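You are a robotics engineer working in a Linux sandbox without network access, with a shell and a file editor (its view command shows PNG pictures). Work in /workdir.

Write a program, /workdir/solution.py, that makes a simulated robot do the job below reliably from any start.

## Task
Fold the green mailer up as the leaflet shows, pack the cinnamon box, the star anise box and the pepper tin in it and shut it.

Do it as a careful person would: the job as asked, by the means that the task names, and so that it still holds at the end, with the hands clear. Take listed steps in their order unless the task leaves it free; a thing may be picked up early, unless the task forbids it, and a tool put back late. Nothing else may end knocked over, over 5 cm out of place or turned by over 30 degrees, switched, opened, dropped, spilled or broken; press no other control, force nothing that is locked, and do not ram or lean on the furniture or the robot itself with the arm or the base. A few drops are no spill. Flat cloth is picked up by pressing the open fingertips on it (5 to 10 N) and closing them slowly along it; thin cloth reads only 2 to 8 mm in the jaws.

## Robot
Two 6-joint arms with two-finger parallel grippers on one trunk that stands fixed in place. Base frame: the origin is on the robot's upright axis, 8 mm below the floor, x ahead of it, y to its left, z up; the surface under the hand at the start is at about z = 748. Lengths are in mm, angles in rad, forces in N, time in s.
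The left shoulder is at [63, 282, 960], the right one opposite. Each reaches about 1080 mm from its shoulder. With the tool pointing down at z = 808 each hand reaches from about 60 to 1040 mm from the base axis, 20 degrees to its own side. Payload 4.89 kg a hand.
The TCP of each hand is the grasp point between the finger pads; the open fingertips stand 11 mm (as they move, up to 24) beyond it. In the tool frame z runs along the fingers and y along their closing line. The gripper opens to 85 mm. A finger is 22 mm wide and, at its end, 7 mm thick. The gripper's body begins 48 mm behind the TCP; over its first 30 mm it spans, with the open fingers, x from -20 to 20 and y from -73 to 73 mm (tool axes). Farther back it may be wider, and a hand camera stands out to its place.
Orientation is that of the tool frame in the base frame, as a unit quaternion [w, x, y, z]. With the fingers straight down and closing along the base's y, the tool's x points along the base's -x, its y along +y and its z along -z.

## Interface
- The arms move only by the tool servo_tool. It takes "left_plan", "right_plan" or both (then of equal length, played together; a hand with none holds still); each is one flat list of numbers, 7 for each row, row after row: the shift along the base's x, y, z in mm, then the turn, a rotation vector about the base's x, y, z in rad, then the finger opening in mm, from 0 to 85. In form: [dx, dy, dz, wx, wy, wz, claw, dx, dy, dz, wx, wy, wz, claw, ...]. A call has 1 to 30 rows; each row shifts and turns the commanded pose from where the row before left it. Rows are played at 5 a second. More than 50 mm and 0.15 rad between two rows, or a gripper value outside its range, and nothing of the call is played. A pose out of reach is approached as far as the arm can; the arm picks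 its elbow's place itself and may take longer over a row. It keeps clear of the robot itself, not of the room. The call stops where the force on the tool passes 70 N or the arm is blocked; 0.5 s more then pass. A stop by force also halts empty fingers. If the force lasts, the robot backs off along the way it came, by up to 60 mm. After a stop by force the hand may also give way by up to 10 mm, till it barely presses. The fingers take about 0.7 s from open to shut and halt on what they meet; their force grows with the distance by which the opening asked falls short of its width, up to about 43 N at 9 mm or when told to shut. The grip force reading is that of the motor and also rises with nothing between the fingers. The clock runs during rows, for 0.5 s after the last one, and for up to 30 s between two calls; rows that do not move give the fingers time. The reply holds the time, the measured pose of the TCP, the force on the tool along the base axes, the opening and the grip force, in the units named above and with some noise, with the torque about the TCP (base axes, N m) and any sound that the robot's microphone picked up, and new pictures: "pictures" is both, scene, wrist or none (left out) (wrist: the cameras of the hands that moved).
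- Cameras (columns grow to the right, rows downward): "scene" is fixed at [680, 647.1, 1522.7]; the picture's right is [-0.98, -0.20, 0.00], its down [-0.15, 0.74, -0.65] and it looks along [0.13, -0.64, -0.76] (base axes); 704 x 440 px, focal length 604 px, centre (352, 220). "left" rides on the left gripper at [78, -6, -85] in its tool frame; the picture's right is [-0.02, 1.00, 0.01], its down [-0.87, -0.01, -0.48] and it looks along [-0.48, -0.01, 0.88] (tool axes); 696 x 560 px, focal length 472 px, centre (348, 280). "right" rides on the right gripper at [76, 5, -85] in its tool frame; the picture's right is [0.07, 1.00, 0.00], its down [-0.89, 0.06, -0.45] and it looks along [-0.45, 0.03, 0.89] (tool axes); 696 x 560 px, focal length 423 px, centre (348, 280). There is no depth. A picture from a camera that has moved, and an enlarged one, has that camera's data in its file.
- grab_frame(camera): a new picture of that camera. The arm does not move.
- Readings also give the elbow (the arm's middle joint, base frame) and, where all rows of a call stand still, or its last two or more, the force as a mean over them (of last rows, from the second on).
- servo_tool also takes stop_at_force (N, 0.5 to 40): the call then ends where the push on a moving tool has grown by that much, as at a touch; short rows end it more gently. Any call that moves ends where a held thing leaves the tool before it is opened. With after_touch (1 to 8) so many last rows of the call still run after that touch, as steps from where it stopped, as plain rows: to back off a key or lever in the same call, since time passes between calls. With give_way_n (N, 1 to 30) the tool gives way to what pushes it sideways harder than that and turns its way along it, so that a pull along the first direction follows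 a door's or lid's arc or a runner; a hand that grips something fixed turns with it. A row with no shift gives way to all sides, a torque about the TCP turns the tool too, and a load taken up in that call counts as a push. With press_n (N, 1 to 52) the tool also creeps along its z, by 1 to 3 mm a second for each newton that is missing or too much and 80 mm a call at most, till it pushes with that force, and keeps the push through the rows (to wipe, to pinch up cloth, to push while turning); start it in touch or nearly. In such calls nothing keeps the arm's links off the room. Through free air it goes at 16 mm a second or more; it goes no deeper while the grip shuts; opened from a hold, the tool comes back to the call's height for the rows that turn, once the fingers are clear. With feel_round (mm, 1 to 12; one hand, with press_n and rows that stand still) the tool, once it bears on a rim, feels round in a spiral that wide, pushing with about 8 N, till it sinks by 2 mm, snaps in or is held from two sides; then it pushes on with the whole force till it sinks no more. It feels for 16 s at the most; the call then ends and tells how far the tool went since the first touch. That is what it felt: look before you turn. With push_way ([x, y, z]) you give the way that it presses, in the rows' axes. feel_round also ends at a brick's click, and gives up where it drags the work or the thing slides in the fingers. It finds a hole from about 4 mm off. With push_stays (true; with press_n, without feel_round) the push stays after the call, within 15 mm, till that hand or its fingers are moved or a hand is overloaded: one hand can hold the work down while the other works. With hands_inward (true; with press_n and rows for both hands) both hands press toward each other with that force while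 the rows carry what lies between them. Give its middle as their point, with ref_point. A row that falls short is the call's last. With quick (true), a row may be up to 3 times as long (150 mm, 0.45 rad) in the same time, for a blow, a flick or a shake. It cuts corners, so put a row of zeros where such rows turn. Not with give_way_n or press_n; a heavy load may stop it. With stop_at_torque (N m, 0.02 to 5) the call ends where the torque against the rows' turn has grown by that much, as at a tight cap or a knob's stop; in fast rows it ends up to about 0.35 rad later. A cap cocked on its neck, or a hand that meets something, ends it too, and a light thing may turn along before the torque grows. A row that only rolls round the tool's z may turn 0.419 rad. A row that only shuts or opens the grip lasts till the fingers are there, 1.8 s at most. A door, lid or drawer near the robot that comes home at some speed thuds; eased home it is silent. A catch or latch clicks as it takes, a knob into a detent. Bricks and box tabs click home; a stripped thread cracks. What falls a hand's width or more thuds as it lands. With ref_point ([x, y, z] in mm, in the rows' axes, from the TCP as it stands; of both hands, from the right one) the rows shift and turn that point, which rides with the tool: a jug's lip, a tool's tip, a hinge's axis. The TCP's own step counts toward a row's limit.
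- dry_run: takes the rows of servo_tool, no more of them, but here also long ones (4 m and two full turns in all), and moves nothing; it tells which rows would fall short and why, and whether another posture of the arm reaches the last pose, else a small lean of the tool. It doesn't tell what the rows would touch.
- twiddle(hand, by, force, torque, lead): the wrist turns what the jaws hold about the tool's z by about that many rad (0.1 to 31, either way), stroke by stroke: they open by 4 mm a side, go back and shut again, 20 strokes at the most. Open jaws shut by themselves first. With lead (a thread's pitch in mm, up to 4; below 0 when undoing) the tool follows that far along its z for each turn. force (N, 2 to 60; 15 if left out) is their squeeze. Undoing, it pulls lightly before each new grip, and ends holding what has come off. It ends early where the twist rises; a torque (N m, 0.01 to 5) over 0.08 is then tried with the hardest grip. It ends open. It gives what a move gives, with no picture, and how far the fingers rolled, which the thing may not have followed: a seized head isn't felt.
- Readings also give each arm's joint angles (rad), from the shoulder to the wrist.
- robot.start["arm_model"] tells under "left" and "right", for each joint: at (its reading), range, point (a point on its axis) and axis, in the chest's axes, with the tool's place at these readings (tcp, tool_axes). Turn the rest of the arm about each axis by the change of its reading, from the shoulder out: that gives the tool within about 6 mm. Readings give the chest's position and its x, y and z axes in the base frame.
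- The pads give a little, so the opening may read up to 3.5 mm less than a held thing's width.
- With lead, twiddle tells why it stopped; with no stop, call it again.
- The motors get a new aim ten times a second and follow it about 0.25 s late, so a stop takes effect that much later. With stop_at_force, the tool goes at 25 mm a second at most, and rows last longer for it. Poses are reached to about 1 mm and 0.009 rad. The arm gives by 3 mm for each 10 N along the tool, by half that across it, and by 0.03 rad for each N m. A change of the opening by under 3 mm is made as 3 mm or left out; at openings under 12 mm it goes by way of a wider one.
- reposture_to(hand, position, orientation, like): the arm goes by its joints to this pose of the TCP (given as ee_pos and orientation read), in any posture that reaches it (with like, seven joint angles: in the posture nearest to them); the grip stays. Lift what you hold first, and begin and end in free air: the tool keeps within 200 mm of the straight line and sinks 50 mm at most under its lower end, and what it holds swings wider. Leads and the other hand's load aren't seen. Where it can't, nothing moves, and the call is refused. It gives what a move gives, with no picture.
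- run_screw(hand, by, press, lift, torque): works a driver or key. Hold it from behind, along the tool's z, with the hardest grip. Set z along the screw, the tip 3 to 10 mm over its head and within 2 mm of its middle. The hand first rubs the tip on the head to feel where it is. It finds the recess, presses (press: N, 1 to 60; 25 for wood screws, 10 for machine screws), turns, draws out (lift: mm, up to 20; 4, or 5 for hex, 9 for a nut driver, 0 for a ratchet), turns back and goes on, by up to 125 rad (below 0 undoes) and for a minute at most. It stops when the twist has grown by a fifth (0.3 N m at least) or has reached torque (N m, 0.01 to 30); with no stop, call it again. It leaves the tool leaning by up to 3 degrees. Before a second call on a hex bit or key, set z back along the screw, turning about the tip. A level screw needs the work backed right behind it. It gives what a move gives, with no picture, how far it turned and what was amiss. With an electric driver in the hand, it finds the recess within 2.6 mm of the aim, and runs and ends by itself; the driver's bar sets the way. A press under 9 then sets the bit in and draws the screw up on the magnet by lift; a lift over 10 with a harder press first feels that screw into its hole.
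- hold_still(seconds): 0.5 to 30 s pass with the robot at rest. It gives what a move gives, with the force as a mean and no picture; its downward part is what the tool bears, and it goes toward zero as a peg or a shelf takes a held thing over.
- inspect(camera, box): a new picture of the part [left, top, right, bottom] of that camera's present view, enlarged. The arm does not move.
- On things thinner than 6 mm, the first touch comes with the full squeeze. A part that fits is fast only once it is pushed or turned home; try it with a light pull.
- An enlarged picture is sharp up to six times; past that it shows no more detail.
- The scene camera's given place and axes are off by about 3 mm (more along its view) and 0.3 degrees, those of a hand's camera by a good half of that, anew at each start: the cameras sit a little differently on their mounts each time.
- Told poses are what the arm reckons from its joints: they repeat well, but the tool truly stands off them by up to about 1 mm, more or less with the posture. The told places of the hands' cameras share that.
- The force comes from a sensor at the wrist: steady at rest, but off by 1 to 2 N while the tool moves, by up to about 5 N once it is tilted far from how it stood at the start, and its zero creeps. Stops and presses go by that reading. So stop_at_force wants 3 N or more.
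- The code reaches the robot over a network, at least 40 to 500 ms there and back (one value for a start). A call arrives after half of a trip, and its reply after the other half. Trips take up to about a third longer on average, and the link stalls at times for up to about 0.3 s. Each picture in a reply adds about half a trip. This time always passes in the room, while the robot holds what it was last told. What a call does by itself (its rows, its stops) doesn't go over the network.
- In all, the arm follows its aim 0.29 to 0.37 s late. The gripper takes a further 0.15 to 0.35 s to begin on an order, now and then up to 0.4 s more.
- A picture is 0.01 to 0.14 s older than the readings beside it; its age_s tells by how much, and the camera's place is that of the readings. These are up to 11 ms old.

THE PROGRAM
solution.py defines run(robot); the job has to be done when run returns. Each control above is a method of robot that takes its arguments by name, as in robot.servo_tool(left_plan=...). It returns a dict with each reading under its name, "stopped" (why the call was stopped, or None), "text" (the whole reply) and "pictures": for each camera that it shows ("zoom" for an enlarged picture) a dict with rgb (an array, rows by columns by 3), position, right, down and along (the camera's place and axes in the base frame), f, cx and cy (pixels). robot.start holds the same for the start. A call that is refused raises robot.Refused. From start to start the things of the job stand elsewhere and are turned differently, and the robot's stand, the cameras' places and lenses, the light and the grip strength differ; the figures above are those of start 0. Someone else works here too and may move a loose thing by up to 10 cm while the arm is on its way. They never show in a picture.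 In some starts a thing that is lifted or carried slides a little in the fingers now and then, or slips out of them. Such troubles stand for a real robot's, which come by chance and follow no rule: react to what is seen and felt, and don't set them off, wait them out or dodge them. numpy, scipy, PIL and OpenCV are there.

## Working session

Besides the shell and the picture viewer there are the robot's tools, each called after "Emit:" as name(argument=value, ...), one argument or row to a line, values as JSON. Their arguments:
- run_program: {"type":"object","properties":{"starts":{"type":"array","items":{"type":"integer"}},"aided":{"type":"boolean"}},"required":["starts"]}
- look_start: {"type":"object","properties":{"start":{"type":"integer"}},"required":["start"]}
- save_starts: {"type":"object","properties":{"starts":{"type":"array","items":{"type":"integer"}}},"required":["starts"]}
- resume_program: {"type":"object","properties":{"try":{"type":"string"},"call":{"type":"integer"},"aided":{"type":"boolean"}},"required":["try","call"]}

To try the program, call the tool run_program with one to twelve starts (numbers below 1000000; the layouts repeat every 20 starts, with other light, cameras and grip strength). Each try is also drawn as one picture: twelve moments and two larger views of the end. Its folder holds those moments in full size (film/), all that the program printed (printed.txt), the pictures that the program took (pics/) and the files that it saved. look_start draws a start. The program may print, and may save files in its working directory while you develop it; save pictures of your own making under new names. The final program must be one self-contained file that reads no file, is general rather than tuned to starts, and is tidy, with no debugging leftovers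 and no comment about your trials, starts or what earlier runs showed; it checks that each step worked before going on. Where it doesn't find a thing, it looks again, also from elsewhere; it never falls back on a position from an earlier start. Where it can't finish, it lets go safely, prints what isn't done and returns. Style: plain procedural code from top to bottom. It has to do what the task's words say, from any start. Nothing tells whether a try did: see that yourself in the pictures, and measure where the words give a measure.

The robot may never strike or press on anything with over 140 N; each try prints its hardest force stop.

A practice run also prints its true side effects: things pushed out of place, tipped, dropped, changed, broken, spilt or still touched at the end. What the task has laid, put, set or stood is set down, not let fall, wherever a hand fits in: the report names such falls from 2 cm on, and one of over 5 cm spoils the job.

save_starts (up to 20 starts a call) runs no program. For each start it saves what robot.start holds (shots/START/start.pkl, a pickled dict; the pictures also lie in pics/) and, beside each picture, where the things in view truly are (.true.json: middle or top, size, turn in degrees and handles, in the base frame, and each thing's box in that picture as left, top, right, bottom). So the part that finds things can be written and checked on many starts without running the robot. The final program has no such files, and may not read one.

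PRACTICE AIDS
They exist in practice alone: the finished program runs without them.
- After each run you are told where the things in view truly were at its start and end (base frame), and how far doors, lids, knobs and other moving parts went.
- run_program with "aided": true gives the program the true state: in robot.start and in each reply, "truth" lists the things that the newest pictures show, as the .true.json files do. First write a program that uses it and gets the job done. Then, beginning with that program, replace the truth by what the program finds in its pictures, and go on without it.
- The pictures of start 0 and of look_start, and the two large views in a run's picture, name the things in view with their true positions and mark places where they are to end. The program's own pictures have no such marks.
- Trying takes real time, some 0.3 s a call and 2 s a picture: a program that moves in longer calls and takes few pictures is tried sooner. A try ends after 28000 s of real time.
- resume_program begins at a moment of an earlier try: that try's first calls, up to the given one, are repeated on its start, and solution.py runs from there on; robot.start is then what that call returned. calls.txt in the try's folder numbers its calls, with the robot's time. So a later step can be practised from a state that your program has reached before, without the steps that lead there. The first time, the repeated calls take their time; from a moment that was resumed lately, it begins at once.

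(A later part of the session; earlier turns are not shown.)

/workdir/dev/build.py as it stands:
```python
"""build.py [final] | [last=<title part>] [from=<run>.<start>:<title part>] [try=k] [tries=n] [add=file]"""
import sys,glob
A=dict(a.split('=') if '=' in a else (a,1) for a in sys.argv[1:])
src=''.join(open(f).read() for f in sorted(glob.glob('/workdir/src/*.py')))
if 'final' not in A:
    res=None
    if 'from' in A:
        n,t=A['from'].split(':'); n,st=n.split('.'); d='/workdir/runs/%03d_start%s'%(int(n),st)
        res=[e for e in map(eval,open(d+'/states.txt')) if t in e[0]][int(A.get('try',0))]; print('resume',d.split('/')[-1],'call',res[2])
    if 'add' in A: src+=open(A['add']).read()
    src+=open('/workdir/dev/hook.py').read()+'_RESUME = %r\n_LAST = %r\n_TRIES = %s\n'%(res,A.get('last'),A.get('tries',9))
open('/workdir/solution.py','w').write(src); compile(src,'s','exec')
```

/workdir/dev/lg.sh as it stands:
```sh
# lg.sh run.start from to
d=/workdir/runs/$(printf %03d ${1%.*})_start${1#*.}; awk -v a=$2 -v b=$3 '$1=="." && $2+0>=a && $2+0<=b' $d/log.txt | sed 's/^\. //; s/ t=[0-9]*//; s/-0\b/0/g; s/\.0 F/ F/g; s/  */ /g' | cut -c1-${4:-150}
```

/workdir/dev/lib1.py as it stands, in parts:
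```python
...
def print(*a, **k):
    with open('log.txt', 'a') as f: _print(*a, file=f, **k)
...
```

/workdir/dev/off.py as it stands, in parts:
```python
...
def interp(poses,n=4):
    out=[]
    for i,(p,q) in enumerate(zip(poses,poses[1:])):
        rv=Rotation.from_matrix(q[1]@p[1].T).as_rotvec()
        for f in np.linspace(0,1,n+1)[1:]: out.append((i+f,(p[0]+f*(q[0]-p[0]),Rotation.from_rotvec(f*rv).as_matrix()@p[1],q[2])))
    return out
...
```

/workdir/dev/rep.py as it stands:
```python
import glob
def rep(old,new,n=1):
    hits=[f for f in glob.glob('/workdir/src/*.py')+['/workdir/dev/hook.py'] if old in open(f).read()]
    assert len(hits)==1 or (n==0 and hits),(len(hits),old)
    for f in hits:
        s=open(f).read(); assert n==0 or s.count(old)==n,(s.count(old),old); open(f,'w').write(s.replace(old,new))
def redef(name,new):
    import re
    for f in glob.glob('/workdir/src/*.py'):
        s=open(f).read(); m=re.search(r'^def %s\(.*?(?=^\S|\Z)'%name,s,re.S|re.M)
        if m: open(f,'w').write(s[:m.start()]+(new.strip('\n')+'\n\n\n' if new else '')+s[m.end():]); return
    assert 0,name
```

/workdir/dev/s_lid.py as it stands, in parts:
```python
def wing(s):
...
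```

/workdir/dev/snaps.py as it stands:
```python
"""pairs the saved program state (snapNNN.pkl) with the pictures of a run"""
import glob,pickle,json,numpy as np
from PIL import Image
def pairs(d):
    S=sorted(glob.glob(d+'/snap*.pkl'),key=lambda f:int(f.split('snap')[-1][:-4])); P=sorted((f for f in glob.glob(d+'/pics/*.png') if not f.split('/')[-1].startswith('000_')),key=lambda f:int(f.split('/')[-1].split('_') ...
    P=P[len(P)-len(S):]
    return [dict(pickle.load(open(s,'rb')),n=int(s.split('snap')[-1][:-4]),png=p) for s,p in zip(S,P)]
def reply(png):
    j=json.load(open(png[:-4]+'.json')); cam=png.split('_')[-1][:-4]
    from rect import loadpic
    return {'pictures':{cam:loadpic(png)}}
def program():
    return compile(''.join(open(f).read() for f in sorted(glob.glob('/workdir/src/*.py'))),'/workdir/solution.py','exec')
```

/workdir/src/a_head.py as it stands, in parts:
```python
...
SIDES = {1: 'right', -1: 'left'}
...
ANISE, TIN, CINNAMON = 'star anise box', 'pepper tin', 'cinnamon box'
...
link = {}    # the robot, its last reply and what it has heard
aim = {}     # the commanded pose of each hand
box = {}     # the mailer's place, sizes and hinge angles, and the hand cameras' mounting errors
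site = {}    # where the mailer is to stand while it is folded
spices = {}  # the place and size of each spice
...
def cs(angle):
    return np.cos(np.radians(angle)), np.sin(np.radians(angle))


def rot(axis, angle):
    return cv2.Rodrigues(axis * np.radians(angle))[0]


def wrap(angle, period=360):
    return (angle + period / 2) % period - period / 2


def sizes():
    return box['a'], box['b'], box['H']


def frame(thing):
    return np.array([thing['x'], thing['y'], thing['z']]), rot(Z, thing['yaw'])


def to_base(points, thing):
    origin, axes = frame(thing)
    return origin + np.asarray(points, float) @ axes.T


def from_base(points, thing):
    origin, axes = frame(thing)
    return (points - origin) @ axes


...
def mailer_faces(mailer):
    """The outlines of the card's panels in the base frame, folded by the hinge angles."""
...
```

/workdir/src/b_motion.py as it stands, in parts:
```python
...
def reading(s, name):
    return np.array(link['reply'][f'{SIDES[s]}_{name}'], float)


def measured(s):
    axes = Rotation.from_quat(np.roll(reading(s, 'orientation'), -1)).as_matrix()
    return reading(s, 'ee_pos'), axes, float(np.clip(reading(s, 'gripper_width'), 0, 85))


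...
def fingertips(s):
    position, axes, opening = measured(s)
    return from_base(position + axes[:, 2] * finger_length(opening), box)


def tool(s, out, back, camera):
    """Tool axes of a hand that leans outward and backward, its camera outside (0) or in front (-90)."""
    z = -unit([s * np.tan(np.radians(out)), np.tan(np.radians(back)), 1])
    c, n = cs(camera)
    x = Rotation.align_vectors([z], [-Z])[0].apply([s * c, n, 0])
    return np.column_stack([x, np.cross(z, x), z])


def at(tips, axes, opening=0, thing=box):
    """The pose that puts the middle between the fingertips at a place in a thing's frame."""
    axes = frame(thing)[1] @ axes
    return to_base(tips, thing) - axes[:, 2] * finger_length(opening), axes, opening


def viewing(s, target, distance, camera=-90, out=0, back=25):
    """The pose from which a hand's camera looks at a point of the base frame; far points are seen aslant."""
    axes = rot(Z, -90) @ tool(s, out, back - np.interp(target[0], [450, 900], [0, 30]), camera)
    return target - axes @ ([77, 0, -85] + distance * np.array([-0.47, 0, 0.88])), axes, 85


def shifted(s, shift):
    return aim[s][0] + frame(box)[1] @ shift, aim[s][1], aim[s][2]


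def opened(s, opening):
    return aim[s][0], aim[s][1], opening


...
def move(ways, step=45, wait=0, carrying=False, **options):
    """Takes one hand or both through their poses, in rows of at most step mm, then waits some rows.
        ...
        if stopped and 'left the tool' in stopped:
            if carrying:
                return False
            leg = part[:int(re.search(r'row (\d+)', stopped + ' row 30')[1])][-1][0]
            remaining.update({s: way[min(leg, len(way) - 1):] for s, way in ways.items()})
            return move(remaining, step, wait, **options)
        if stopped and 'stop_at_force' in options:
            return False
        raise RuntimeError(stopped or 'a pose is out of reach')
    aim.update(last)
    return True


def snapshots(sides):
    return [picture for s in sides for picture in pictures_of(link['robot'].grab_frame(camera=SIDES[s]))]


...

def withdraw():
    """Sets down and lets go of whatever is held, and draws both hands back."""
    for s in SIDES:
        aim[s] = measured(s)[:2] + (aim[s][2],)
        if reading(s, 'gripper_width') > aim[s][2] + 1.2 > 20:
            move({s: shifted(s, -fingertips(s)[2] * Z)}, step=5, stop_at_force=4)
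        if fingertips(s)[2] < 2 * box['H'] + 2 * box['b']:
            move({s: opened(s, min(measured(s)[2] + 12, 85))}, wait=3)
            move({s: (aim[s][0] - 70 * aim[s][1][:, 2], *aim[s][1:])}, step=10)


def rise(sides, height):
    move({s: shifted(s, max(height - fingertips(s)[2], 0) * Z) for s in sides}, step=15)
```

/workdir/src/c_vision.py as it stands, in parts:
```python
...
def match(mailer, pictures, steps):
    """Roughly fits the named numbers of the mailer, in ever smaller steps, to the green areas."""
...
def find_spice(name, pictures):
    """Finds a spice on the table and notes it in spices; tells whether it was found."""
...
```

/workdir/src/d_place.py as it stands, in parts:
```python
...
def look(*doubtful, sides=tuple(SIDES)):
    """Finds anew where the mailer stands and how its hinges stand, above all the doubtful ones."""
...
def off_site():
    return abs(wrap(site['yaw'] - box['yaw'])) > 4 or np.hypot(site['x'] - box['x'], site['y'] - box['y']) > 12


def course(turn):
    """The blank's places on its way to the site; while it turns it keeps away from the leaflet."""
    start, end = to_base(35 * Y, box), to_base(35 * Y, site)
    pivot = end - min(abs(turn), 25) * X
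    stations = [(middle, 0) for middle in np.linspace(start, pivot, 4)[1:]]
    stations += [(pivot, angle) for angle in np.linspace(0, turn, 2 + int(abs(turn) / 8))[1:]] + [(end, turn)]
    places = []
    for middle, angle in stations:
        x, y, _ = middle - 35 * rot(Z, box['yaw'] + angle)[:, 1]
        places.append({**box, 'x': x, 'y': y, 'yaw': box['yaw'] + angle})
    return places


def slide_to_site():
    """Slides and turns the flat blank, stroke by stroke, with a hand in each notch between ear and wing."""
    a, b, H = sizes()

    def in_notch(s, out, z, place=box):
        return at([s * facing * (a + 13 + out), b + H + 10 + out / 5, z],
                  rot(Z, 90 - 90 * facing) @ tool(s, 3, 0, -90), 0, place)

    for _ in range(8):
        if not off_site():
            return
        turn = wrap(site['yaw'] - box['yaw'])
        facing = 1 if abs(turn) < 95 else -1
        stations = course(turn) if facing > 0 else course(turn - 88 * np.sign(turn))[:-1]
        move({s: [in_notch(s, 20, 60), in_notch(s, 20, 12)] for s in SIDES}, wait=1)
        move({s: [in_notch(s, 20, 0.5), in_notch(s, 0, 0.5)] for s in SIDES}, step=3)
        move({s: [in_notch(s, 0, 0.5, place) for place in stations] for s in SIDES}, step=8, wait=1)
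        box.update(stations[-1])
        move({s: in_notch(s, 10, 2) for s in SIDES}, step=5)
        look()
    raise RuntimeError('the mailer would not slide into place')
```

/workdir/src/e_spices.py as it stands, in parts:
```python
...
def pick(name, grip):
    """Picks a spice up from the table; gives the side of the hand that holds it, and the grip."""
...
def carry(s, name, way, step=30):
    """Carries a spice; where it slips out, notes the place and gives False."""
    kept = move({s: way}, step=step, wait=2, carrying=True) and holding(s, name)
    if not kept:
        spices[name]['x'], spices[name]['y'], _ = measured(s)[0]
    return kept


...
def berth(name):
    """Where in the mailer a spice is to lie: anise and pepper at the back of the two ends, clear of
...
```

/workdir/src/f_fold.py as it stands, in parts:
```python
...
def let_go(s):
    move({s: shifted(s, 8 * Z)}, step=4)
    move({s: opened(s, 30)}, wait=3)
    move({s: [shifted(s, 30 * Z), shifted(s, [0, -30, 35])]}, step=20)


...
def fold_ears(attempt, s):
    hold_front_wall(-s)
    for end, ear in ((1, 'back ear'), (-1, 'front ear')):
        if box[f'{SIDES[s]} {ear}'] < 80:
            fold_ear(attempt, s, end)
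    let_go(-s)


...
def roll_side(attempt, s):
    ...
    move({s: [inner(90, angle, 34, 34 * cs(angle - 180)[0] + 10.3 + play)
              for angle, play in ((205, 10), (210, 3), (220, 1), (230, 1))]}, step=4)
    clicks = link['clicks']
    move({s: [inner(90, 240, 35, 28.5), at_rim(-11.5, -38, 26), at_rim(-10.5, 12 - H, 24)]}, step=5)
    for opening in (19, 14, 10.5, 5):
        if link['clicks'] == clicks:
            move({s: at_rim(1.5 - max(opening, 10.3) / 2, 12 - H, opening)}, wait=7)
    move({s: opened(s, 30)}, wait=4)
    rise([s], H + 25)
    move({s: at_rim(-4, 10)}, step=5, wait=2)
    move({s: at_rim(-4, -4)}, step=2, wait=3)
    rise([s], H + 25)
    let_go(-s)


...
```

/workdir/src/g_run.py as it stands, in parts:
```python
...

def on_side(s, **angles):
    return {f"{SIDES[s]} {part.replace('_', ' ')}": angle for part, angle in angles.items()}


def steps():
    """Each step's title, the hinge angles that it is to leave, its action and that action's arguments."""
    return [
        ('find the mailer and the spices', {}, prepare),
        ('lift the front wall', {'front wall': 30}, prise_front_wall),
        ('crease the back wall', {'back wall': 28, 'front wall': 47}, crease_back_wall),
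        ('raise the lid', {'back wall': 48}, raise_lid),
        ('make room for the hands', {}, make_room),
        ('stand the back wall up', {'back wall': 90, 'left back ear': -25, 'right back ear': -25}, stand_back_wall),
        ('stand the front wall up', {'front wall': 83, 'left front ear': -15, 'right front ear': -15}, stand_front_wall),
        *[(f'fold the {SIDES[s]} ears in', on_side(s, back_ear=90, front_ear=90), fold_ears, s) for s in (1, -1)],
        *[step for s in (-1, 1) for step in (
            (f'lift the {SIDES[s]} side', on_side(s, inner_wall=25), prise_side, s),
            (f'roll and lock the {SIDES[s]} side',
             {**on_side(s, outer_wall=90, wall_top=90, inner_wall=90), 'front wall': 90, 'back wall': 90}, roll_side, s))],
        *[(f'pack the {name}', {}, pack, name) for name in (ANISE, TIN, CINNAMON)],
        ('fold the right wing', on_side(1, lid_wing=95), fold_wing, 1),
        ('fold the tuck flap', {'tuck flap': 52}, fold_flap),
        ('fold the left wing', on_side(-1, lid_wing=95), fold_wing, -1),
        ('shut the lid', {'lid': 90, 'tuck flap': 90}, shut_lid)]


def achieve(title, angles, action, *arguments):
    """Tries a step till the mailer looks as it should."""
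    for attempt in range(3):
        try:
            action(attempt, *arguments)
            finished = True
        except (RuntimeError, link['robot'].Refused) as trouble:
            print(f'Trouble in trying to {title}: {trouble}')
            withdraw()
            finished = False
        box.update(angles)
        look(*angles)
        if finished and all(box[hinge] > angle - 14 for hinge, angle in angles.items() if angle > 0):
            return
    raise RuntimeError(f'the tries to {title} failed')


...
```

```bash
cd /workdir; python3 - <<'E'
import sys; sys.path.insert(0,'/workdir/dev')
from rep import *
redef('course','''
def course(turn):
    """The blank's places on its way to the site; it reaches no farther back than at the two ends."""
    ways_back = np.array(cs(np.array([-24, 0, 24])))

    def reach(place):
        return (np.vstack(mailer_faces(place))[:, :2] @ ways_back).max(0)

    limit, places = np.maximum(reach(box), reach({**box, **site})), []
    for x, y, angle in np.linspace([box['x'], box['y'], 0], [site['x'], site['y'], turn], 2 + int(abs(turn) / 5))[1:]:
        places.append({**box, 'x': x, 'y': y, 'yaw': box['yaw'] + angle})
        places[-1]['x'] -= max(0, *(reach(places[-1]) - limit))
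    return places
''')
redef('slide_to_site','''
def slide_to_site():
    """Slides and turns the flat blank with a hand in each notch between ear and wing. Where it starts
    with its lid toward the robot, the hands change notches half way."""
    a, b, H = sizes()

    def in_notch(s, out, z, place=box):
        tips = [s * facing * (a + 21 + out), b + H + 11 + out / 4, z]
        lean = rot(Y, np.interp(to_base(tips, place)[0], [800, 900], [0, -4]))
        return at(tips, rot(Z, -place['yaw']) @ lean @ rot(Z, place['yaw']) @ tool(s, 0, 0, -90 * facing), 0, place)

    for _ in range(8):
        if not off_site():
            return
        turn = wrap(site['yaw'] - box['yaw'])
        facing = 1 if abs(turn) < 97 else -1
        stations = [place for place in course(turn) if facing > 0 or abs(wrap(place['yaw'] + 90)) > 82]
        move({s: [in_notch(s, 12, 60), in_notch(s, 12, 12)] for s in SIDES}, wait=2)
        low = {s: 12.8 - fingertips(s)[2] for s in SIDES}
        move({s: [in_notch(s, 12, low[s]), in_notch(s, 0, low[s])] for s in SIDES}, step=3)
        move({s: [in_notch(s, 0, low[s], place) for place in stations] for s in SIDES}, step=10, stop_at_force=20)
        between = measured(facing)[0] - measured(-facing)[0]
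        box['yaw'] = np.degrees(np.arctan2(between[1], between[0]))
        box['x'], box['y'], _ = measured(-facing)[0] + between / 2 - frame(box)[1][:, 1] * (b + H + 11)
        move({s: shifted(s, [6 * s * facing, 0, 2]) for s in SIDES})
        look()
    raise RuntimeError('the mailer would not slide into place')
''')
rep("""        raise RuntimeError(stopped or 'a pose is out of reach')
""","""        if stopped or max(np.linalg.norm(aim[s][0] - last[s][0]) for s in ways) > 20:
            raise RuntimeError(stopped or 'a pose is out of reach')
        return True
""")
redef('withdraw','''
def withdraw():
    """Sets down and lets go of whatever is held, and draws both hands back as far as they will go."""
    for s in SIDES:
        aim[s] = measured(s)[:2] + (aim[s][2],)
        try:
            if reading(s, 'gripper_width') > aim[s][2] + 1.2 > 20:
                move({s: shifted(s, -fingertips(s)[2] * Z)}, step=5, stop_at_force=4)
            if fingertips(s)[2] < 2 * box['H'] + 2 * box['b']:
                move({s: opened(s, min(measured(s)[2] + 12, 85))}, wait=3)
                move({s: (aim[s][0] - 70 * aim[s][1][:, 2], *aim[s][1:])}, step=10)
        except (RuntimeError, link['robot'].Refused) as trouble:
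            print(f'Trouble in drawing the {SIDES[s]} hand back: {trouble}')
''')
rep("on_side(s, back_ear=90, front_ear=90), fold_ears, s) for s in (1, -1)]","{'back wall': 70, **on_side(s, back_ear=90, front_ear=84)}, fold_ears, s)\n          for s in (1, -1)]")
rep("""side',
             {**on_side(s, outer_wall=90, wall_top=90, inner_wall=90), 'front wall': 90, 'back wall': 90}, roll_side, s))],""","""side', on_side(s, outer_wall=90), roll_side, s))],""")
rep("""    rise([s], H + 25)
    let_go(-s)
""","""    rise([s], H + 25)
    let_go(-s)
    box.update({'front wall': 90, 'back wall': 90}, **on_side(s, wall_top=90, inner_wall=90, back_ear=90, front_ear=90))
""")
rep("if box[f'{SIDES[s]} {ear}'] < 80:","if box[f'{SIDES[s]} {ear}'] < 80 or end < 0:")
redef('on_side','')
rep("def sizes():",'''def on_side(s, **angles):
    return {f"{SIDES[s]} {part.replace('_', ' ')}": angle for part, angle in angles.items()}


def sizes():''')
redef('pack','''
def lies_in_berth(s, name):
    """Looks into the mailer from above; tells whether the spice lies where it should."""
    for distance in (340, 400):
        move({s: viewing(s, frame(box)[0], distance)}, wait=2)
        if find_spice(name, snapshots([s])):
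            x, y, _ = from_base(frame(spices[name])[0], box) - berth(name)
            print(name, x, y, spices[name]['yaw'] - box['yaw'])
            return abs(x) < 7 and abs(y) < 12
    return False


def pack(attempt, name):
    """Lays a spice in the mailer. Near an end the hand leans away from the wall."""
    a, b, H = sizes()
    end = {ANISE: 1, TIN: -1, CINNAMON: 0}[name]
    for _ in range(4):
        s, tips, axes = pick(name, packing_grip)
        width, opening = spices[name]['width'], aim[s][2]
        tips, axes = rot(Z, 90) @ tips, rot(Z, 90) @ axes
        tilt, half = rot(Y, -end * 22), end * width / 2 * X

        def above(x, y, z):
            return at(berth(name) - half + tilt @ (tips + half) + [end * (3.5 - x), y, z], tilt @ axes, opening)

        x, y, _ = fingertips(s)
        x = s * max(s * x, a + 170)
        if carry(s, name, [at([x, y, 45], axes, opening), at([x, 0, 45], axes, opening),
                           at([s * (a + 110), -15, H + 35], axes, opening),
                           above(15, -20, H + 30), above(15, 0, H + 10)]) and carry(s, name, above(0, 0, 22), step=10):
            move({s: above(0, 0, -2)}, step=2, stop_at_force=4)
            move({s: opened(s, width + 3)}, wait=2)
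            move({s: opened(s, width + 9)}, wait=2)
            move({s: shifted(s, -70 * (tilt @ axes)[:, 2])}, step=8)
            lies_in_berth(s, name)
            return
        look()
    raise RuntimeError(f'the {name} kept slipping out')
''')
E
python3 dev/build.py
```

```text
(no output)
```

Emit:
run_program(
  starts=[21,37,2,3],
  aided=true,
)

```text
start 21: the program ran to its end; ended at 804 s after 341 calls; force stops 0; side effects: none; picture: runs/045_start21/film.png
truly, at the start (base frame, mm): green mailer middle [675.0, -47.0, 737.0], turned 58.0 degrees; cinnamon box middle [544.0, 247.0, 743.0], turned -175.0 degrees; green mailer inside top [671.0, -44.0, 738.0], turned 58.0 degrees; star anise box middle [827.0, -248.0, 745.0], turned -85.0 degrees; pepper tin middle [691.0, 184.0, 744.0], turned 67.0 degrees; green mailer right lid wing middle [590.0, 127.0, 737.0], turned to 0.0 degrees (shut 90.0, open 0.0); green mailer right back ear middle [667.0, 93.0, 737.0], turned to 0.0 degrees (shut 90.0, open 0.0); green mailer right inner wall middle [772.0, 107.0, 737.0], turned to -0.0 degrees (shut 90.0, open 0.0); green mailer right wall top middle [756.0, 82.0, 737.0], turned to -0.0 degrees (shut 90.0, open 0.0); green mailer right outer wall middle [739.0, 56.0, 737.0], turned to -0.0 degrees (shut 90.0, open 0.0); green mailer left inner wall middle [579.0, -201.0, 737.0], turned to 0.0 degrees (shut 90.0, open 0.0); green mailer left wall top middle [594.0, -176.0, 737.0], turned to -0.0 degrees (shut 90.0, open 0.0); green mailer left outer wall middle [611.0, -150.0, 737.0], turned to -0.0 degrees (shut 90.0, open 0.0); green mailer left back ear middle [546.0, -100.0, 737.0], turned to 0.0 degrees (shut 90.0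, open 0.0); green mailer lid middle [536.0, 40.0, 737.0], turned to -0.0 degrees (shut 90.0, open 0.0); green mailer left front ear middle [683.0, -187.0, 737.0], turned to -0.0 degrees (shut 90.0, open 0.0)
truly, at the end (base frame, mm): green mailer middle [564.0, -23.0, 737.0], turned -90.0 degrees; cinnamon box middle [582.0, 314.0, 743.0], turned -180.0 degrees; green mailer inside top [568.0, -23.0, 738.0], turned -90.0 degrees; star anise box middle [824.0, -310.0, 745.0], turned -180.0 degrees; pepper tin middle [743.0, 270.0, 744.0], turned 67.0 degrees; green mailer right lid wing middle [622.0, -125.0, 845.0], turned to 1.3 degrees (shut 90.0, open 0.0); green mailer left lid wing middle [622.0, 79.0, 845.0], turned to 1.5 degrees (shut 90.0, open 0.0); green mailer tuck flap middle [624.0, -23.0, 923.0], turned to -0.6 degrees (shut 90.0, open 0.0); green mailer right front ear middle [529.0, -112.0, 765.0], turned to 92.9 degrees (shut 90.0, open 0.0); green mailer left front ear middle [530.0, 69.0, 765.0], turned to 87.1 degrees (shut 90.0, open 0.0); green mailer left inner wall middle [564.0, 142.0, 763.0], turned to 60.4 degrees (shut 90.0, open 0.0); green mailer lid middle [622.0, -23.0, 845.0], turned to 1.2 degrees (shut 90.0, open 0.0); green mailer right back ear middle [596.0, -111.0, 763.0], turned to 95.1 degrees (shut 90.0, open 0.0); green mailer right wall top middle [564.0, -175.0, 737.0], turned to -0.1 degrees (shut 90.0, open 0.0); green mailer right inner wall middle [563.0, -205.0, 737.0], turned to -0.0 degrees (shut 90.0, open 0.0); green mailer left wall top middle [564.0, 129.0, 738.0], turned to 7.5 degrees (shut 90.0, open 0.0)
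truly, parts that move: green mailer right lid wing turns from 90 (shut) to 0 (open) degrees: 0 at the start, 0 to 7.1 on the way, 1.3 at the end; green mailer right back ear turns from 90 (shut) to 0 (open) degrees: 0 at the start, -28.3 to 172 on the way, 95.1 at the end; green mailer right inner wall turns from 90 (shut) to 0 (open) degrees: -0 at the start, -0 to 0.1 on the way, -0 at the end; green mailer right wall top turns from 90 (shut) to 0 (open) degrees: -0 at the start, -0.1 to 0.1 on the way, -0.1 at the end; green mailer right outer wall turns from 90 (shut) to 0 (open) degrees: -0 at the start, -0.2 to 1.4 on the way, 0.1 at the end; green mailer left inner wall turns from 90 (shut) to 0 (open) degrees: 0 at the start, 0 to 95.4 on the way, 60.4 at the end; green mailer left wall top turns from 90 (shut) to 0 (open) degrees: -0 at the start, -0.6 to 16.8 on the way, 7.5 at the end; green mailer left outer wall turns from 90 (shut) to 0 (open) degrees: -0 at the start, -0.1 to 12.6 on the way, 0.9 at the end
Stopped, since the tries to roll and lock the left side failed. Not done: roll and lock the left side, lift the right side, roll and lock the right side, pack the star anise box, pack the pepper tin, pack the cinnamon box, fold the right wing, fold the tuck flap, fold the left wing, shut the lid

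start 37: the program ran to its end; ended at 208 s after 91 calls; force stops 0; side effects: none; picture: runs/045_start37/film.png
truly, at the start (base frame, mm): green mailer middle [760.0, 12.0, 734.0], turned -160.0 degrees; cinnamon box middle [926.0, 184.0, 742.0], turned 139.0 degrees; green mailer inside top [762.0, 8.0, 735.0], turned -160.0 degrees; star anise box middle [528.0, -204.0, 741.0], turned 165.0 degrees; pepper tin middle [840.0, 263.0, 742.0], turned 31.0 degrees; green mailer right lid wing middle [722.0, -177.0, 734.0], turned to 0.0 degrees (shut 90.0, open 0.0); green mailer right back ear middle [683.0, -102.0, 734.0], turned to 0.0 degrees (shut 90.0, open 0.0); green mailer right inner wall middle [590.0, -49.0, 734.0], turned to -0.0 degrees (shut 90.0, open 0.0); green mailer right wall top middle [619.0, -38.0, 734.0], turned to -0.0 degrees (shut 90.0, open 0.0); green mailer right outer wall middle [648.0, -28.0, 734.0], turned to -0.0 degrees (shut 90.0, open 0.0); green mailer front wall middle [732.0, 90.0, 734.0], turned to 0.0 degrees (shut 90.0, open 0.0); green mailer right front ear middle [628.0, 52.0, 734.0], turned to -0.0 degrees (shut 90.0, open 0.0); green mailer lid middle [815.0, -144.0, 734.0], turned to -0.0 degrees (shut 90.0, open 0.0); green mailer left front ear middle [837.0, 126.0, 734.0], turned to -0.0 degrees (shut 90.0, open 0.0); green mailer back wall middle [788.0, -67.0, 734.0], turned to -0.0 degrees (shut 90.0, open 0.0); green mailer tuck flap middle [841.0, -217.0, 734.0], turned to -0.0 degrees (shut 90.0, open 0.0)
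truly, at the end (base frame, mm): green mailer middle [760.0, 12.0, 734.0], turned -160.0 degrees; cinnamon box middle [739.0, 315.0, 742.0], turned 180.0 degrees; green mailer inside top [762.0, 8.0, 735.0], turned -160.0 degrees; star anise box middle [620.0, -355.0, 741.0], turned -180.0 degrees; pepper tin middle [841.0, 375.0, 742.0], turned 31.0 degrees; green mailer right back ear middle [683.0, -102.0, 734.0], turned to 0.0 degrees (shut 90.0, open 0.0); green mailer right lid wing middle [722.0, -177.0, 734.0], turned to 0.0 degrees (shut 90.0, open 0.0); green mailer right front ear middle [628.0, 52.0, 734.0], turned to 0.0 degrees (shut 90.0, open 0.0); green mailer right inner wall middle [590.0, -49.0, 734.0], turned to 0.0 degrees (shut 90.0, open 0.0); green mailer right wall top middle [619.0, -38.0, 734.0], turned to 0.0 degrees (shut 90.0, open 0.0); green mailer right outer wall middle [648.0, -28.0, 734.0], turned to -0.0 degrees (shut 90.0, open 0.0); green mailer front wall middle [732.0, 90.0, 734.0], turned to -0.0 degrees (shut 90.0, open 0.0); green mailer back wall middle [788.0, -67.0, 734.0], turned to -0.0 degrees (shut 90.0, open 0.0); green mailer lid middle [815.0, -144.0, 734.0], turned to 0.0 degrees (shut 90.0, open 0.0); green mailer left front ear middle [837.0, 126.0, 734.0], turned to 0.0 degrees (shut 90.0, open 0.0); green mailer tuck flap middle [841.0, -217.0, 734.0], turned to -0.0 degrees (shut 90.0, open 0.0)
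truly, parts that move: green mailer right lid wing turns from 90 (shut) to 0 (open) degrees: 0 at the start, 0 to 0 on the way, 0 at the end; green mailer right back ear turns from 90 (shut) to 0 (open) degrees: 0 at the start, 0 to 0 on the way, 0 at the end; green mailer right inner wall turns from 90 (shut) to 0 (open) degrees: -0 at the start, -0 to -0 on the way, 0 at the end; green mailer right wall top turns from 90 (shut) to 0 (open) degrees: -0 at the start, -0 to -0 on the way, 0 at the end; green mailer right outer wall turns from 90 (shut) to 0 (open) degrees: -0 at the start, -0 to -0 on the way, -0 at the end; green mailer front wall turns from 90 (shut) to 0 (open) degrees: 0 at the start, 0 to 0 on the way, -0 at the end; green mailer right front ear turns from 90 (shut) to 0 (open) degrees: -0 at the start, -0 to -0 on the way, 0 at the end; green mailer lid turns from 90 (shut) to 0 (open) degrees: -0 at the start, -0 to -0 on the way, 0 at the end
Trouble in trying to lift the front wall: a pose is out of reach
Trouble in trying to lift the front wall: a pose is out of reach
Trouble in trying to lift the front wall: a pose is out of reach
Stopped, since the tries to lift the front wall failed. Not done: lift the front wall, crease the back wall, raise the lid, make room for the hands, stand the back wall up, stand the front wall up, fold the right ears in, fold the left ears in, lift the left side, roll and lock the left side, lift the right side, roll and lock the right side, pack the star anise box, pack the pepper tin, pack the cinnamon box, fold the right wing, fold the tuck flap, fold the left wing, shut the lid

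start 2: the program ran to its end; ended at 979 s after 428 calls; force stops 0; side effects: none; picture: runs/045_start2/film.png
truly, at the start (base frame, mm): green mailer middle [685.0, 19.0, 738.0], turned -55.0 degrees; cinnamon box middle [674.0, -313.0, 746.0], turned 80.0 degrees; green mailer inside top [688.0, 21.0, 739.0], turned -55.0 degrees; star anise box middle [550.0, 256.0, 746.0], turned 27.0 degrees; pepper tin middle [645.0, 316.0, 745.0], turned -60.0 degrees; green mailer right front ear middle [678.0, -122.0, 738.0], turned to -0.0 degrees (shut 90.0, open 0.0); green mailer left lid wing middle [769.0, 202.0, 738.0], turned to 0.0 degrees (shut 90.0, open 0.0); green mailer right wall top middle [773.0, -109.0, 738.0], turned to -0.0 degrees (shut 90.0, open 0.0); green mailer right outer wall middle [754.0, -81.0, 738.0], turned to -0.0 degrees (shut 90.0, open 0.0); green mailer right inner wall middle [792.0, -136.0, 738.0], turned to -0.0 degrees (shut 90.0, open 0.0); green mailer front wall middle [613.0, -31.0, 738.0], turned to 0.0 degrees (shut 90.0, open 0.0); green mailer left back ear middle [691.0, 159.0, 738.0], turned to 0.0 degrees (shut 90.0, open 0.0); green mailer left inner wall middle [577.0, 174.0, 738.0], turned to -0.0 degrees (shut 90.0, open 0.0); green mailer left wall top middle [596.0, 146.0, 738.0], turned to -0.0 degrees (shut 90.0, open 0.0); green mailer right back ear middle [819.0, -24.0, 738.0], turned to 0.0 degrees (shut 90.0, open 0.0); green mailer left outer wall middle [615.0, 118.0, 738.0], turned to -0.0 degrees (shut 90.0, open 0.0)
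truly, at the end (base frame, mm): green mailer right wall top middle [668.0, -68.0, 799.0], turned to 89.2 degrees (shut 90.0, open 0.0); green mailer left wall top middle [671.0, 106.0, 799.0], turned to 89.4 degrees (shut 90.0, open 0.0); green mailer right lid wing middle [669.0, -59.0, 775.0], turned to 92.9 degrees (shut 90.0, open 0.0); green mailer right outer wall middle [668.0, -71.0, 769.0], turned to 89.6 degrees (shut 90.0, open 0.0); green mailer left lid wing middle [672.0, 97.0, 775.0], turned to 92.9 degrees (shut 90.0, open 0.0); green mailer right inner wall middle [668.0, -64.0, 769.0], turned to 90.1 degrees (shut 90.0, open 0.0); green mailer left outer wall middle [671.0, 110.0, 769.0], turned to 89.6 degrees (shut 90.0, open 0.0); green mailer left inner wall middle [671.0, 103.0, 769.0], turned to 90.0 degrees (shut 90.0, open 0.0); green mailer lid middle [670.0, 19.0, 798.0], turned to 90.9 degrees (shut 90.0, open 0.0); green mailer front wall middle [612.0, 20.0, 768.0], turned to 89.4 degrees (shut 90.0, open 0.0); green mailer tuck flap middle [615.0, 20.0, 769.0], turned to 88.7 degrees (shut 90.0, open 0.0); green mailer back wall middle [725.0, 18.0, 769.0], turned to 90.9 degrees (shut 90.0, open 0.0)
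truly, parts that move: green mailer right front ear turns from 90 (shut) to 0 (open) degrees: -0 at the start, -13.4 to 172 on the way, 89.5 at the end; green mailer left lid wing turns from 90 (shut) to 0 (open) degrees: 0 at the start, 0 to 172 on the way, 92.9 at the end; green mailer right wall top turns from 90 (shut) to 0 (open) degrees: -0 at the start, -0 to 97.7 on the way, 89.2 at the end; green mailer right outer wall turns from 90 (shut) to 0 (open) degrees: -0 at the start, -0.1 to 90 on the way, 89.6 at the end; green mailer right inner wall turns from 90 (shut) to 0 (open) degrees: -0 at the start, -0 to 110.2 on the way, 90.1 at the end; green mailer front wall turns from 90 (shut) to 0 (open) degrees: 0 at the start, 0 to 142.9 on the way, 89.4 at the end; green mailer left back ear turns from 90 (shut) to 0 (open) degrees: 0 at the start, -38 to 172 on the way, 89.5 at the end; green mailer left inner wall turns from 90 (shut) to 0 (open) degrees: -0 at the start, -0 to 109.9 on the way, 90 at the end
star anise box 0.35164290601963444 1.7639067520825726 270.3931707667707
pepper tin -1.796942959352556 -0.46428322826702484 90.7256545645747
cinnamon box -1.8998307975015774 2.9612006802979787 269.59309308708254

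start 3: the program ran to its end; ended at 779 s after 358 calls; force stops 0; side effects: none; picture: runs/045_start3/film.png
truly, at the start (base frame, mm): green mailer middle [510.0, -5.0, 746.0], turned -113.0 degrees; cinnamon box middle [361.0, 278.0, 754.0], turned 50.0 degrees; green mailer inside top [513.0, -6.0, 748.0], turned -113.0 degrees; star anise box middle [406.0, 156.0, 754.0], turned 127.0 degrees; pepper tin middle [594.0, -270.0, 754.0], turned -101.0 degrees; green mailer right lid wing middle [622.0, -159.0, 746.0], turned to 0.0 degrees (shut 90.0, open 0.0); green mailer tuck flap middle [731.0, -101.0, 746.0], turned to -0.0 degrees (shut 90.0, open 0.0); green mailer left inner wall middle [582.0, 163.0, 746.0], turned to -0.0 degrees (shut 90.0, open 0.0); green mailer right back ear middle [543.0, -133.0, 746.0], turned to 0.0 degrees (shut 90.0, open 0.0); green mailer lid middle [660.0, -70.0, 746.0], turned to -0.0 degrees (shut 90.0, open 0.0); green mailer left wall top middle [569.0, 133.0, 746.0], turned to -0.0 degrees (shut 90.0, open 0.0); mailer leaflet middle [888.0, -37.0, 878.0], turned -91.0 degrees; green mailer right inner wall middle [437.0, -173.0, 746.0], turned to -0.0 degrees (shut 90.0, open 0.0); green mailer back wall middle [586.0, -38.0, 746.0], turned to -0.0 degrees (shut 90.0, open 0.0); green mailer right wall top middle [450.0, -143.0, 746.0], turned to -0.0 degrees (shut 90.0, open 0.0); green mailer left outer wall middle [556.0, 102.0, 746.0], turned to -0.0 degrees (shut 90.0, open 0.0)
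truly, at the end (base frame, mm): green mailer middle [509.0, -19.0, 746.0], turned -90.0 degrees; cinnamon box middle [490.0, 236.0, 754.0], turned -179.0 degrees; green mailer inside top [513.0, -20.0, 748.0], turned -90.0 degrees; star anise box middle [687.0, 256.0, 754.0], turned 180.0 degrees; pepper tin middle [548.0, -369.0, 754.0], turned -100.0 degrees; green mailer left lid wing middle [559.0, 77.0, 859.0], turned to 0.5 degrees (shut 90.0, open 0.0); green mailer right lid wing middle [557.0, -116.0, 859.0], turned to 1.4 degrees (shut 90.0, open 0.0); green mailer tuck flap middle [556.0, -20.0, 936.0], turned to 0.0 degrees (shut 90.0, open 0.0); green mailer left wall top middle [509.0, 63.0, 808.0], turned to 92.2 degrees (shut 90.0, open 0.0); green mailer right inner wall middle [508.0, -184.0, 775.0], turned to 67.2 degrees (shut 90.0, open 0.0); green mailer lid middle [558.0, -20.0, 858.0], turned to 1.4 degrees (shut 90.0, open 0.0); green mailer right front ear middle [479.0, -100.0, 775.0], turned to 92.1 degrees (shut 90.0, open 0.0); green mailer left outer wall middle [509.0, 66.0, 777.0], turned to 89.6 degrees (shut 90.0, open 0.0); green mailer left inner wall middle [509.0, 59.0, 778.0], turned to 87.2 degrees (shut 90.0, open 0.0); green mailer right back ear middle [537.0, -100.0, 775.0], turned to 92.9 degrees (shut 90.0, open 0.0); green mailer right wall top middle [508.0, -170.0, 747.0], turned to 0.4 degrees (shut 90.0, open 0.0)
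truly, parts that move: green mailer right lid wing turns from 90 (shut) to 0 (open) degrees: 0 at the start, 0 to 7 on the way, 1.4 at the end; green mailer tuck flap turns from 90 (shut) to 0 (open) degrees: -0 at the start, -0 to -0 on the way, 0 at the end; green mailer left inner wall turns from 90 (shut) to 0 (open) degrees: -0 at the start, -0 to 107.3 on the way, 87.2 at the end; green mailer right back ear turns from 90 (shut) to 0 (open) degrees: 0 at the start, -38.8 to 172 on the way, 92.9 at the end; green mailer lid turns from 90 (shut) to 0 (open) degrees: -0 at the start, -0 to 6.2 on the way, 1.4 at the end; green mailer left wall top turns from 90 (shut) to 0 (open) degrees: -0 at the start, -0.4 to 92.5 on the way, 92.2 at the end; green mailer right inner wall turns from 90 (shut) to 0 (open) degrees: -0 at the start, -0 to 119.2 on the way, 67.2 at the end; green mailer back wall turns from 90 (shut) to 0 (open) degrees: -0 at the start, -0 to 150.8 on the way, 90.5 at the end
Stopped, since the tries to roll and lock the right side failed. Not done: roll and lock the right side, pack the star anise box, pack the pepper tin, pack the cinnamon box, fold the right wing, fold the tuck flap, fold the left wing, shut the lid
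```

```bash
cd /workdir; cat > dev/last.sh <<'E'
cd /workdir; for d in $(ls -d runs/*|tail -${1:-1}); do echo "== $d"; grep -v '^\. ' $d/log.txt | sed "s/^  ! \([0-9]*\) [a-z_]* \['heard: click'\]/click\1/; s/ *|$//; s/_front_wall/F/; s/_back_wall/B/; s/ yaw -\?0//; s/ tilt 0//" | cut -c1-170 | tr '\n' ';' | sed 's/;  /\n  /g'; echo; done
E
sh dev/last.sh 4
```

```text
== runs/045_start2
prepare @0  | site 665 20 abH [90.5 56.6 61.3] off [ 0.5  0.1 -0.7 -1.2];priseF @69 fw=30 | err 2 -1 -0 ;creaseB @94 fw=46 bw=27;raise_lid @114 bw=44;make_room @126 fw=51;standB @142 bw=151 lbe=-18 rbe=-18 |bw 91/151;standF @158 fw=85 bw=90;fold_ears 1 @173 bw=78 rbe=94 rfe=94 | err 2 -1 -1 ;fold_ears -1 @191 bw=67 lbe=96 lfe=92;prise_side -1 @208 liw=24;click248;roll_side -1 @226 bw=90 lbe=89 liw=90 low=89 lwt=89;prise_side 1 @256 riw=24;click296;roll_side 1 @274 rbe=90 rfe=90 riw=90 rwt=89 row=90;pack star @304  | err 2 -0 -0  lies 43 22 11 yaw 1 aim 44 22;pack pepp @324  | lies -49 26 10 aim -47 27;pack cinn @344  | lies -4 3 11 aim -1 4;fold_wing 1 @364 rlw=93;fold_flap @378 tf=54;fold_wing -1 @395 llw=93;shut_lid @409 l=91 tf=89;end t=978;
== runs/045_start21
prepare @0  | site 563 -20 abH [94.  55.5 54.4] off [ 0.5 -0.  -0.8 -0.5];priseF @64 fw=30;creaseB @106 fw=46 bw=27;raise_lid @126 bw=45;make_room @138 fw=50;standB @153 bw=148 lbe=-13 rbe=-13 |bw 89/148;standF @168 fw=68 bw=88;standF AGAIN @182 fw=84;fold_ears 1 @197 bw=73 rbe=96 rfe=93;fold_ears -1 @215 bw=78 lbe=95 lfe=94;prise_side -1 @232 liw=22;roll_side -1 @250 bw=85 lfe=68 liw=45 |lfe 90/68 lwt 89/-1 liw 89/45;roll_side -1 AGAIN @280 lbe=88 lfe=87 liw=56 lwt=7 |lwt 89/7 liw 89/56;roll_side -1 AGAIN AGAIN @311 liw=60 |lwt 89/8 liw 89/60;end t=803;
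== runs/045_start3
prepare @0  | site 507 -19 abH [85.7 52.1 60.8] off [ 0.7  0.1 -1.1 -0.9];priseF @60 fw=30;creaseB @92 fw=45 bw=27;raise_lid @112 bw=44;make_room @124 fw=49;standB @139 bw=151 lbe=-19 rbe=-19 |bw 91/151;standF @154 fw=85 bw=90;fold_ears 1 @168 bw=73 rbe=95 rfe=92;fold_ears -1 @186 bw=78 lbe=94 lfe=93;prise_side -1 @203 liw=24;click242;roll_side -1 @220 fw=90 bw=91 lbe=90 liw=87 low=89 lwt=92;prise_side 1 @250 riw=20;roll_side 1 @267 riw=40 |rwt 89/-1 riw 89/40;roll_side 1 AGAIN @297 riw=64 |rwt 89/0 riw 89/64;roll_side 1 AGAIN AGAIN @328  |rwt 89/0 riw 89/67;end t=779;
== runs/045_start37
prepare @0  | site 700 -20 abH [91.  55.6 55.5] off [ 0.5  0.1 -0.4 -0.9]
  ! 65 slide_to_site ['left hand out of reach, approached as far as the arm can: row 14 (row 14: joint 3 at its end (1 is at the shoulder); short by 18.0 mm and 0.017 rad
  EXC RuntimeError('a pose is out of reach') priseF:846 slide_to_site:633 move:234
  ! 69 withdraw ['left hand out of reach, approached as far as the arm can: row 7 (row 7: joint 3 at its end (1 is at the shoulder); short by 9.0 mm and 0.0 rad)'];priseF @64
  ! 74 slide_to_site ['left hand out of reach, approached as far as the arm can: row 14 (row 14: joint 3 at its end (1 is at the shoulder); short by 18.0 mm and 0.017 rad
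  EXC RuntimeError('a pose is out of reach') priseF:846 slide_to_site:633 move:234
  ! 78 withdraw ['left hand out of reach, approached as far as the arm can: row 7 (row 7: joint 3 at its end (1 is at the shoulder); short by 10.0 mm and 0.0 rad)'];priseF AGAIN @73
  ! 83 slide_to_site ['left hand out of reach, approached as far as the arm can: row 14 (row 14: joint 3 at its end (1 is at the shoulder); short by 18.0 mm and 0.017 rad
  EXC RuntimeError('a pose is out of reach') priseF:846 slide_to_site:633 move:234
  ! 87 withdraw ['left hand out of reach, approached as far as the arm can: row 8 (row 8: joint 3 at its end (1 is at the shoulder); short by 9.0 mm and 0.0 rad)'];priseF AGAIN AGAIN @82;end t=207;
```

```bash
cd /workdir; f(){ sh dev/lg.sh $1 $2 $3 | sed "s/$4\[[^]]*\] w[0-9.]* F\[[^]]*\]//" | cut -d' ' -f1,3-; echo; }; f 45.21 256 260 R; f 45.21 288 290 R; f 45.3 228 232 R; f 45.3 275 277 L; f 45.2 234 236 R; f 45.2 282 284 L; f 45.21 173 177 L; f 45.21 187 191 L; python3 - <<'E'
import sys; sys.path.insert(0,'/workdir/dev')
from snaps import *; exec(program())
print(rot(Y,-4)@[0,0,-1.])
E
```

```text
256  L[-150 91 114] w0 F[0 2 0] bw=89 box 2 0 0
257  L[-228 -1 13] w0 F[0 2 0] box 2 0 0
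258  L[-160 2 17] w0 F[-27 7 15] bw=85 liw=29 low=3 box 46 0 -1 tilt 3
259 L[-109 -1 64] w0 F[-1 0 0] liw=84 low=13 lwt=10 box 41 1 0 tilt 3
260 L[-87 -1 49] w0 F[1 -1 0] liw=45 low=3 lwt=-1 box 40 0 0 tilt 3

288  L[-228 -2 12] w0 F[1 2 1] box 1 1 0
289  L[-155 -2 12] w0 F[-11 4 2] liw=84 low=5 lwt=10 box 3 1 0
290  L[-108 -3 64] w0 F[0 0 -1] liw=56 low=1 lwt=7 box 3 1 0

228  L[-154 1 12] w0 F[-13 1 7] liw=57 low=7 lwt=25 box 2 2 0
229  L[-101 0 71] w0 F[-2 0 0] liw=24 low=73 lwt=54 box 3 2 0
230  L[-79 0 67] w0 F[-4 -3 28] liw=31 low=77 lwt=80 box 3 2 0
231  L[-170 0 75] w60.5 F[0 0 0] lbe=92 liw=28 low=41 lwt=45 box 3 2 0
232  L[-75 0 61] w62.1 F[3 -1 10] liw=61 low=71 lwt=56 box 3 2 0

275 R[150 0 13] w0 F[5 2 0] box -64 0 0
276 R[101 -1 72] w0 F[1 0 1] riw=65 row=9 rwt=12 box -63 1 0
277 R[79 0 58] w0 F[0 1 3] riw=101 row=0 rwt=9 box -63 1 0

234  L[-159 2 13] w0 F[-10 2 0] liw=63 low=8 lwt=15 box 3 -1 -1
235  L[-106 1 72] w0 F[1 0 0] bw=90 liw=35 low=80 lwt=6 box 4 0 -1
236  L[-82 2 67] w0 F[2 -3 21] lbe=91 liw=31 low=88 lwt=97 box 4 0 -1

282 R[159 -1 15] w0 F[14 1 3]  riw=56 row=10 rwt=24 box -2 3 0
283 R[104 -3 74] w0 F[1 -1 -1]  riw=29 row=79 rwt=21 box -3 4 0
284 R[81 -3 67] w0 F[-1 -2 17]  row=87 rwt=92 box -3 4 0

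173  box 1 0 0
174 R[25 -130 21] w0 F[0 1 0]  box 0 0 0
175 R[25 -24 30] w0 F[-1 -3 5]  fw=115 box -6 25 7
176  box -7 25 7
177 R[25 -96 77] w0 F[0 0 0]  fw=68 box -7 25 7

187  box 0 0 0
188  box 0 0 0
189 R[26 -129 20] w0 F[-1 0 0]  box 0 0 0
190 R[25 -26 30] w0 F[-2 -6 5]  fw=139 lfe=-5 rfe=-5 box -1 7 2
191  lfe=-8 rfe=-8 box -2 7 2

[ 0.06975647  0.         -0.99756405]
```

```bash
cd /workdir; sh dev/lg.sh 45.37 65 65;  sh dev/lg.sh 43.17 61 61; python3 - <<'E'
import sys,glob,re; sys.path.insert(0,'/workdir/dev')
from snaps import *; exec(program()); import kin
box.update(x=760,y=12,z=736,yaw=-160,a=91,b=55.5,H=55.5)
for lean in (0,4,8,12,20):
  for z in (1,60):
    for u in range(150,40,-4):
        p,R,w=at([-u,125,z],rot(Z,160)@rot(Y,-lean)@rot(Z,-160)@tool(-1,0,0,-90))
        if kin.ik('left',p,R)[1]: break
    print(lean,z,u,round(np.hypot(p[0]-63,p[1]-282)),end='; ')
print()
W={}
for d in sorted(glob.glob('runs/04[2-5]_*')):
    step=None; S={e[2]:e[0] for e in map(eval,open(d+'/states.txt'))}
    for l in open(d+'/log.txt'):
        m=re.match(r'\. (\d+) (\w+):(\d+).* box (\S+) (\S+) (\S+)',l)
        if not m: continue
        n=int(m[1]); step=S[max(k for k in S if k<n)]
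        if m[2] in('slide_to_site','slide_to','look','survey','hold_front_wall','withdraw') or 'find' in step or 'lay out' in step: continue
        e=np.hypot(float(m[4]),float(m[5])); w=W.setdefault(step,{}); w[d]=max(w.get(d,0),e)
for s,w in W.items(): print(s[:24],*['%.0f'%v for v in w.values()],end='; ')
E
```

```text
65 slide_to_site:16 R[129 124 70] w0 F[0 0 1] L[-100 92 77] w0 F[1 0 0] box 0 -1 0
61 slide_to_site:14 R[133 124 82] w0 F[0 0 0] L[-92 76 83] w0 F[0 0 0] box 0 0 0
0 1 42 864; 0 60 42 864; 4 1 50 868; 4 60 42 862; 8 1 78 886; 8 60 70 881; 12 1 102 902; 12 60 94 896; 20 1 146 932; 20 60 142 929; 
lift the front wall 2 1 1 1 1 2 0 1; crease the back wall 25 26 25 29 29 28 25; raise the lid 1 3 1 3 2 2 1; stand the back wall up 2 6 3 3 2 7 3; stand the front wall up 7 6 7 4 5 26 4; fold the right ears in 1 1 1 1 1 1 1; fold the left ears in 1 1 1 32 1 3 2 2; lift the left side 2 2 2 2 1 2 3 2; roll and lock the left s 4 3 1 2 4 4 46 4; lift the right side 1 0 2 4 1 4 2; roll and lock the right  2 1 1 4 3 5 64; pack the star anise box 2 2 1 1 1; pack the pepper tin 2 2 1 3 2; pack the cinnamon box 2 2 1 1 1; fold the right wing 2 2 1 1 1; fold the tuck flap 2 3 1 1 1; fold the left wing 2 1 1 2 2; shut the lid 1 3 2 2 5; make room for the hands 7 11 13 10 10 12; 
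```

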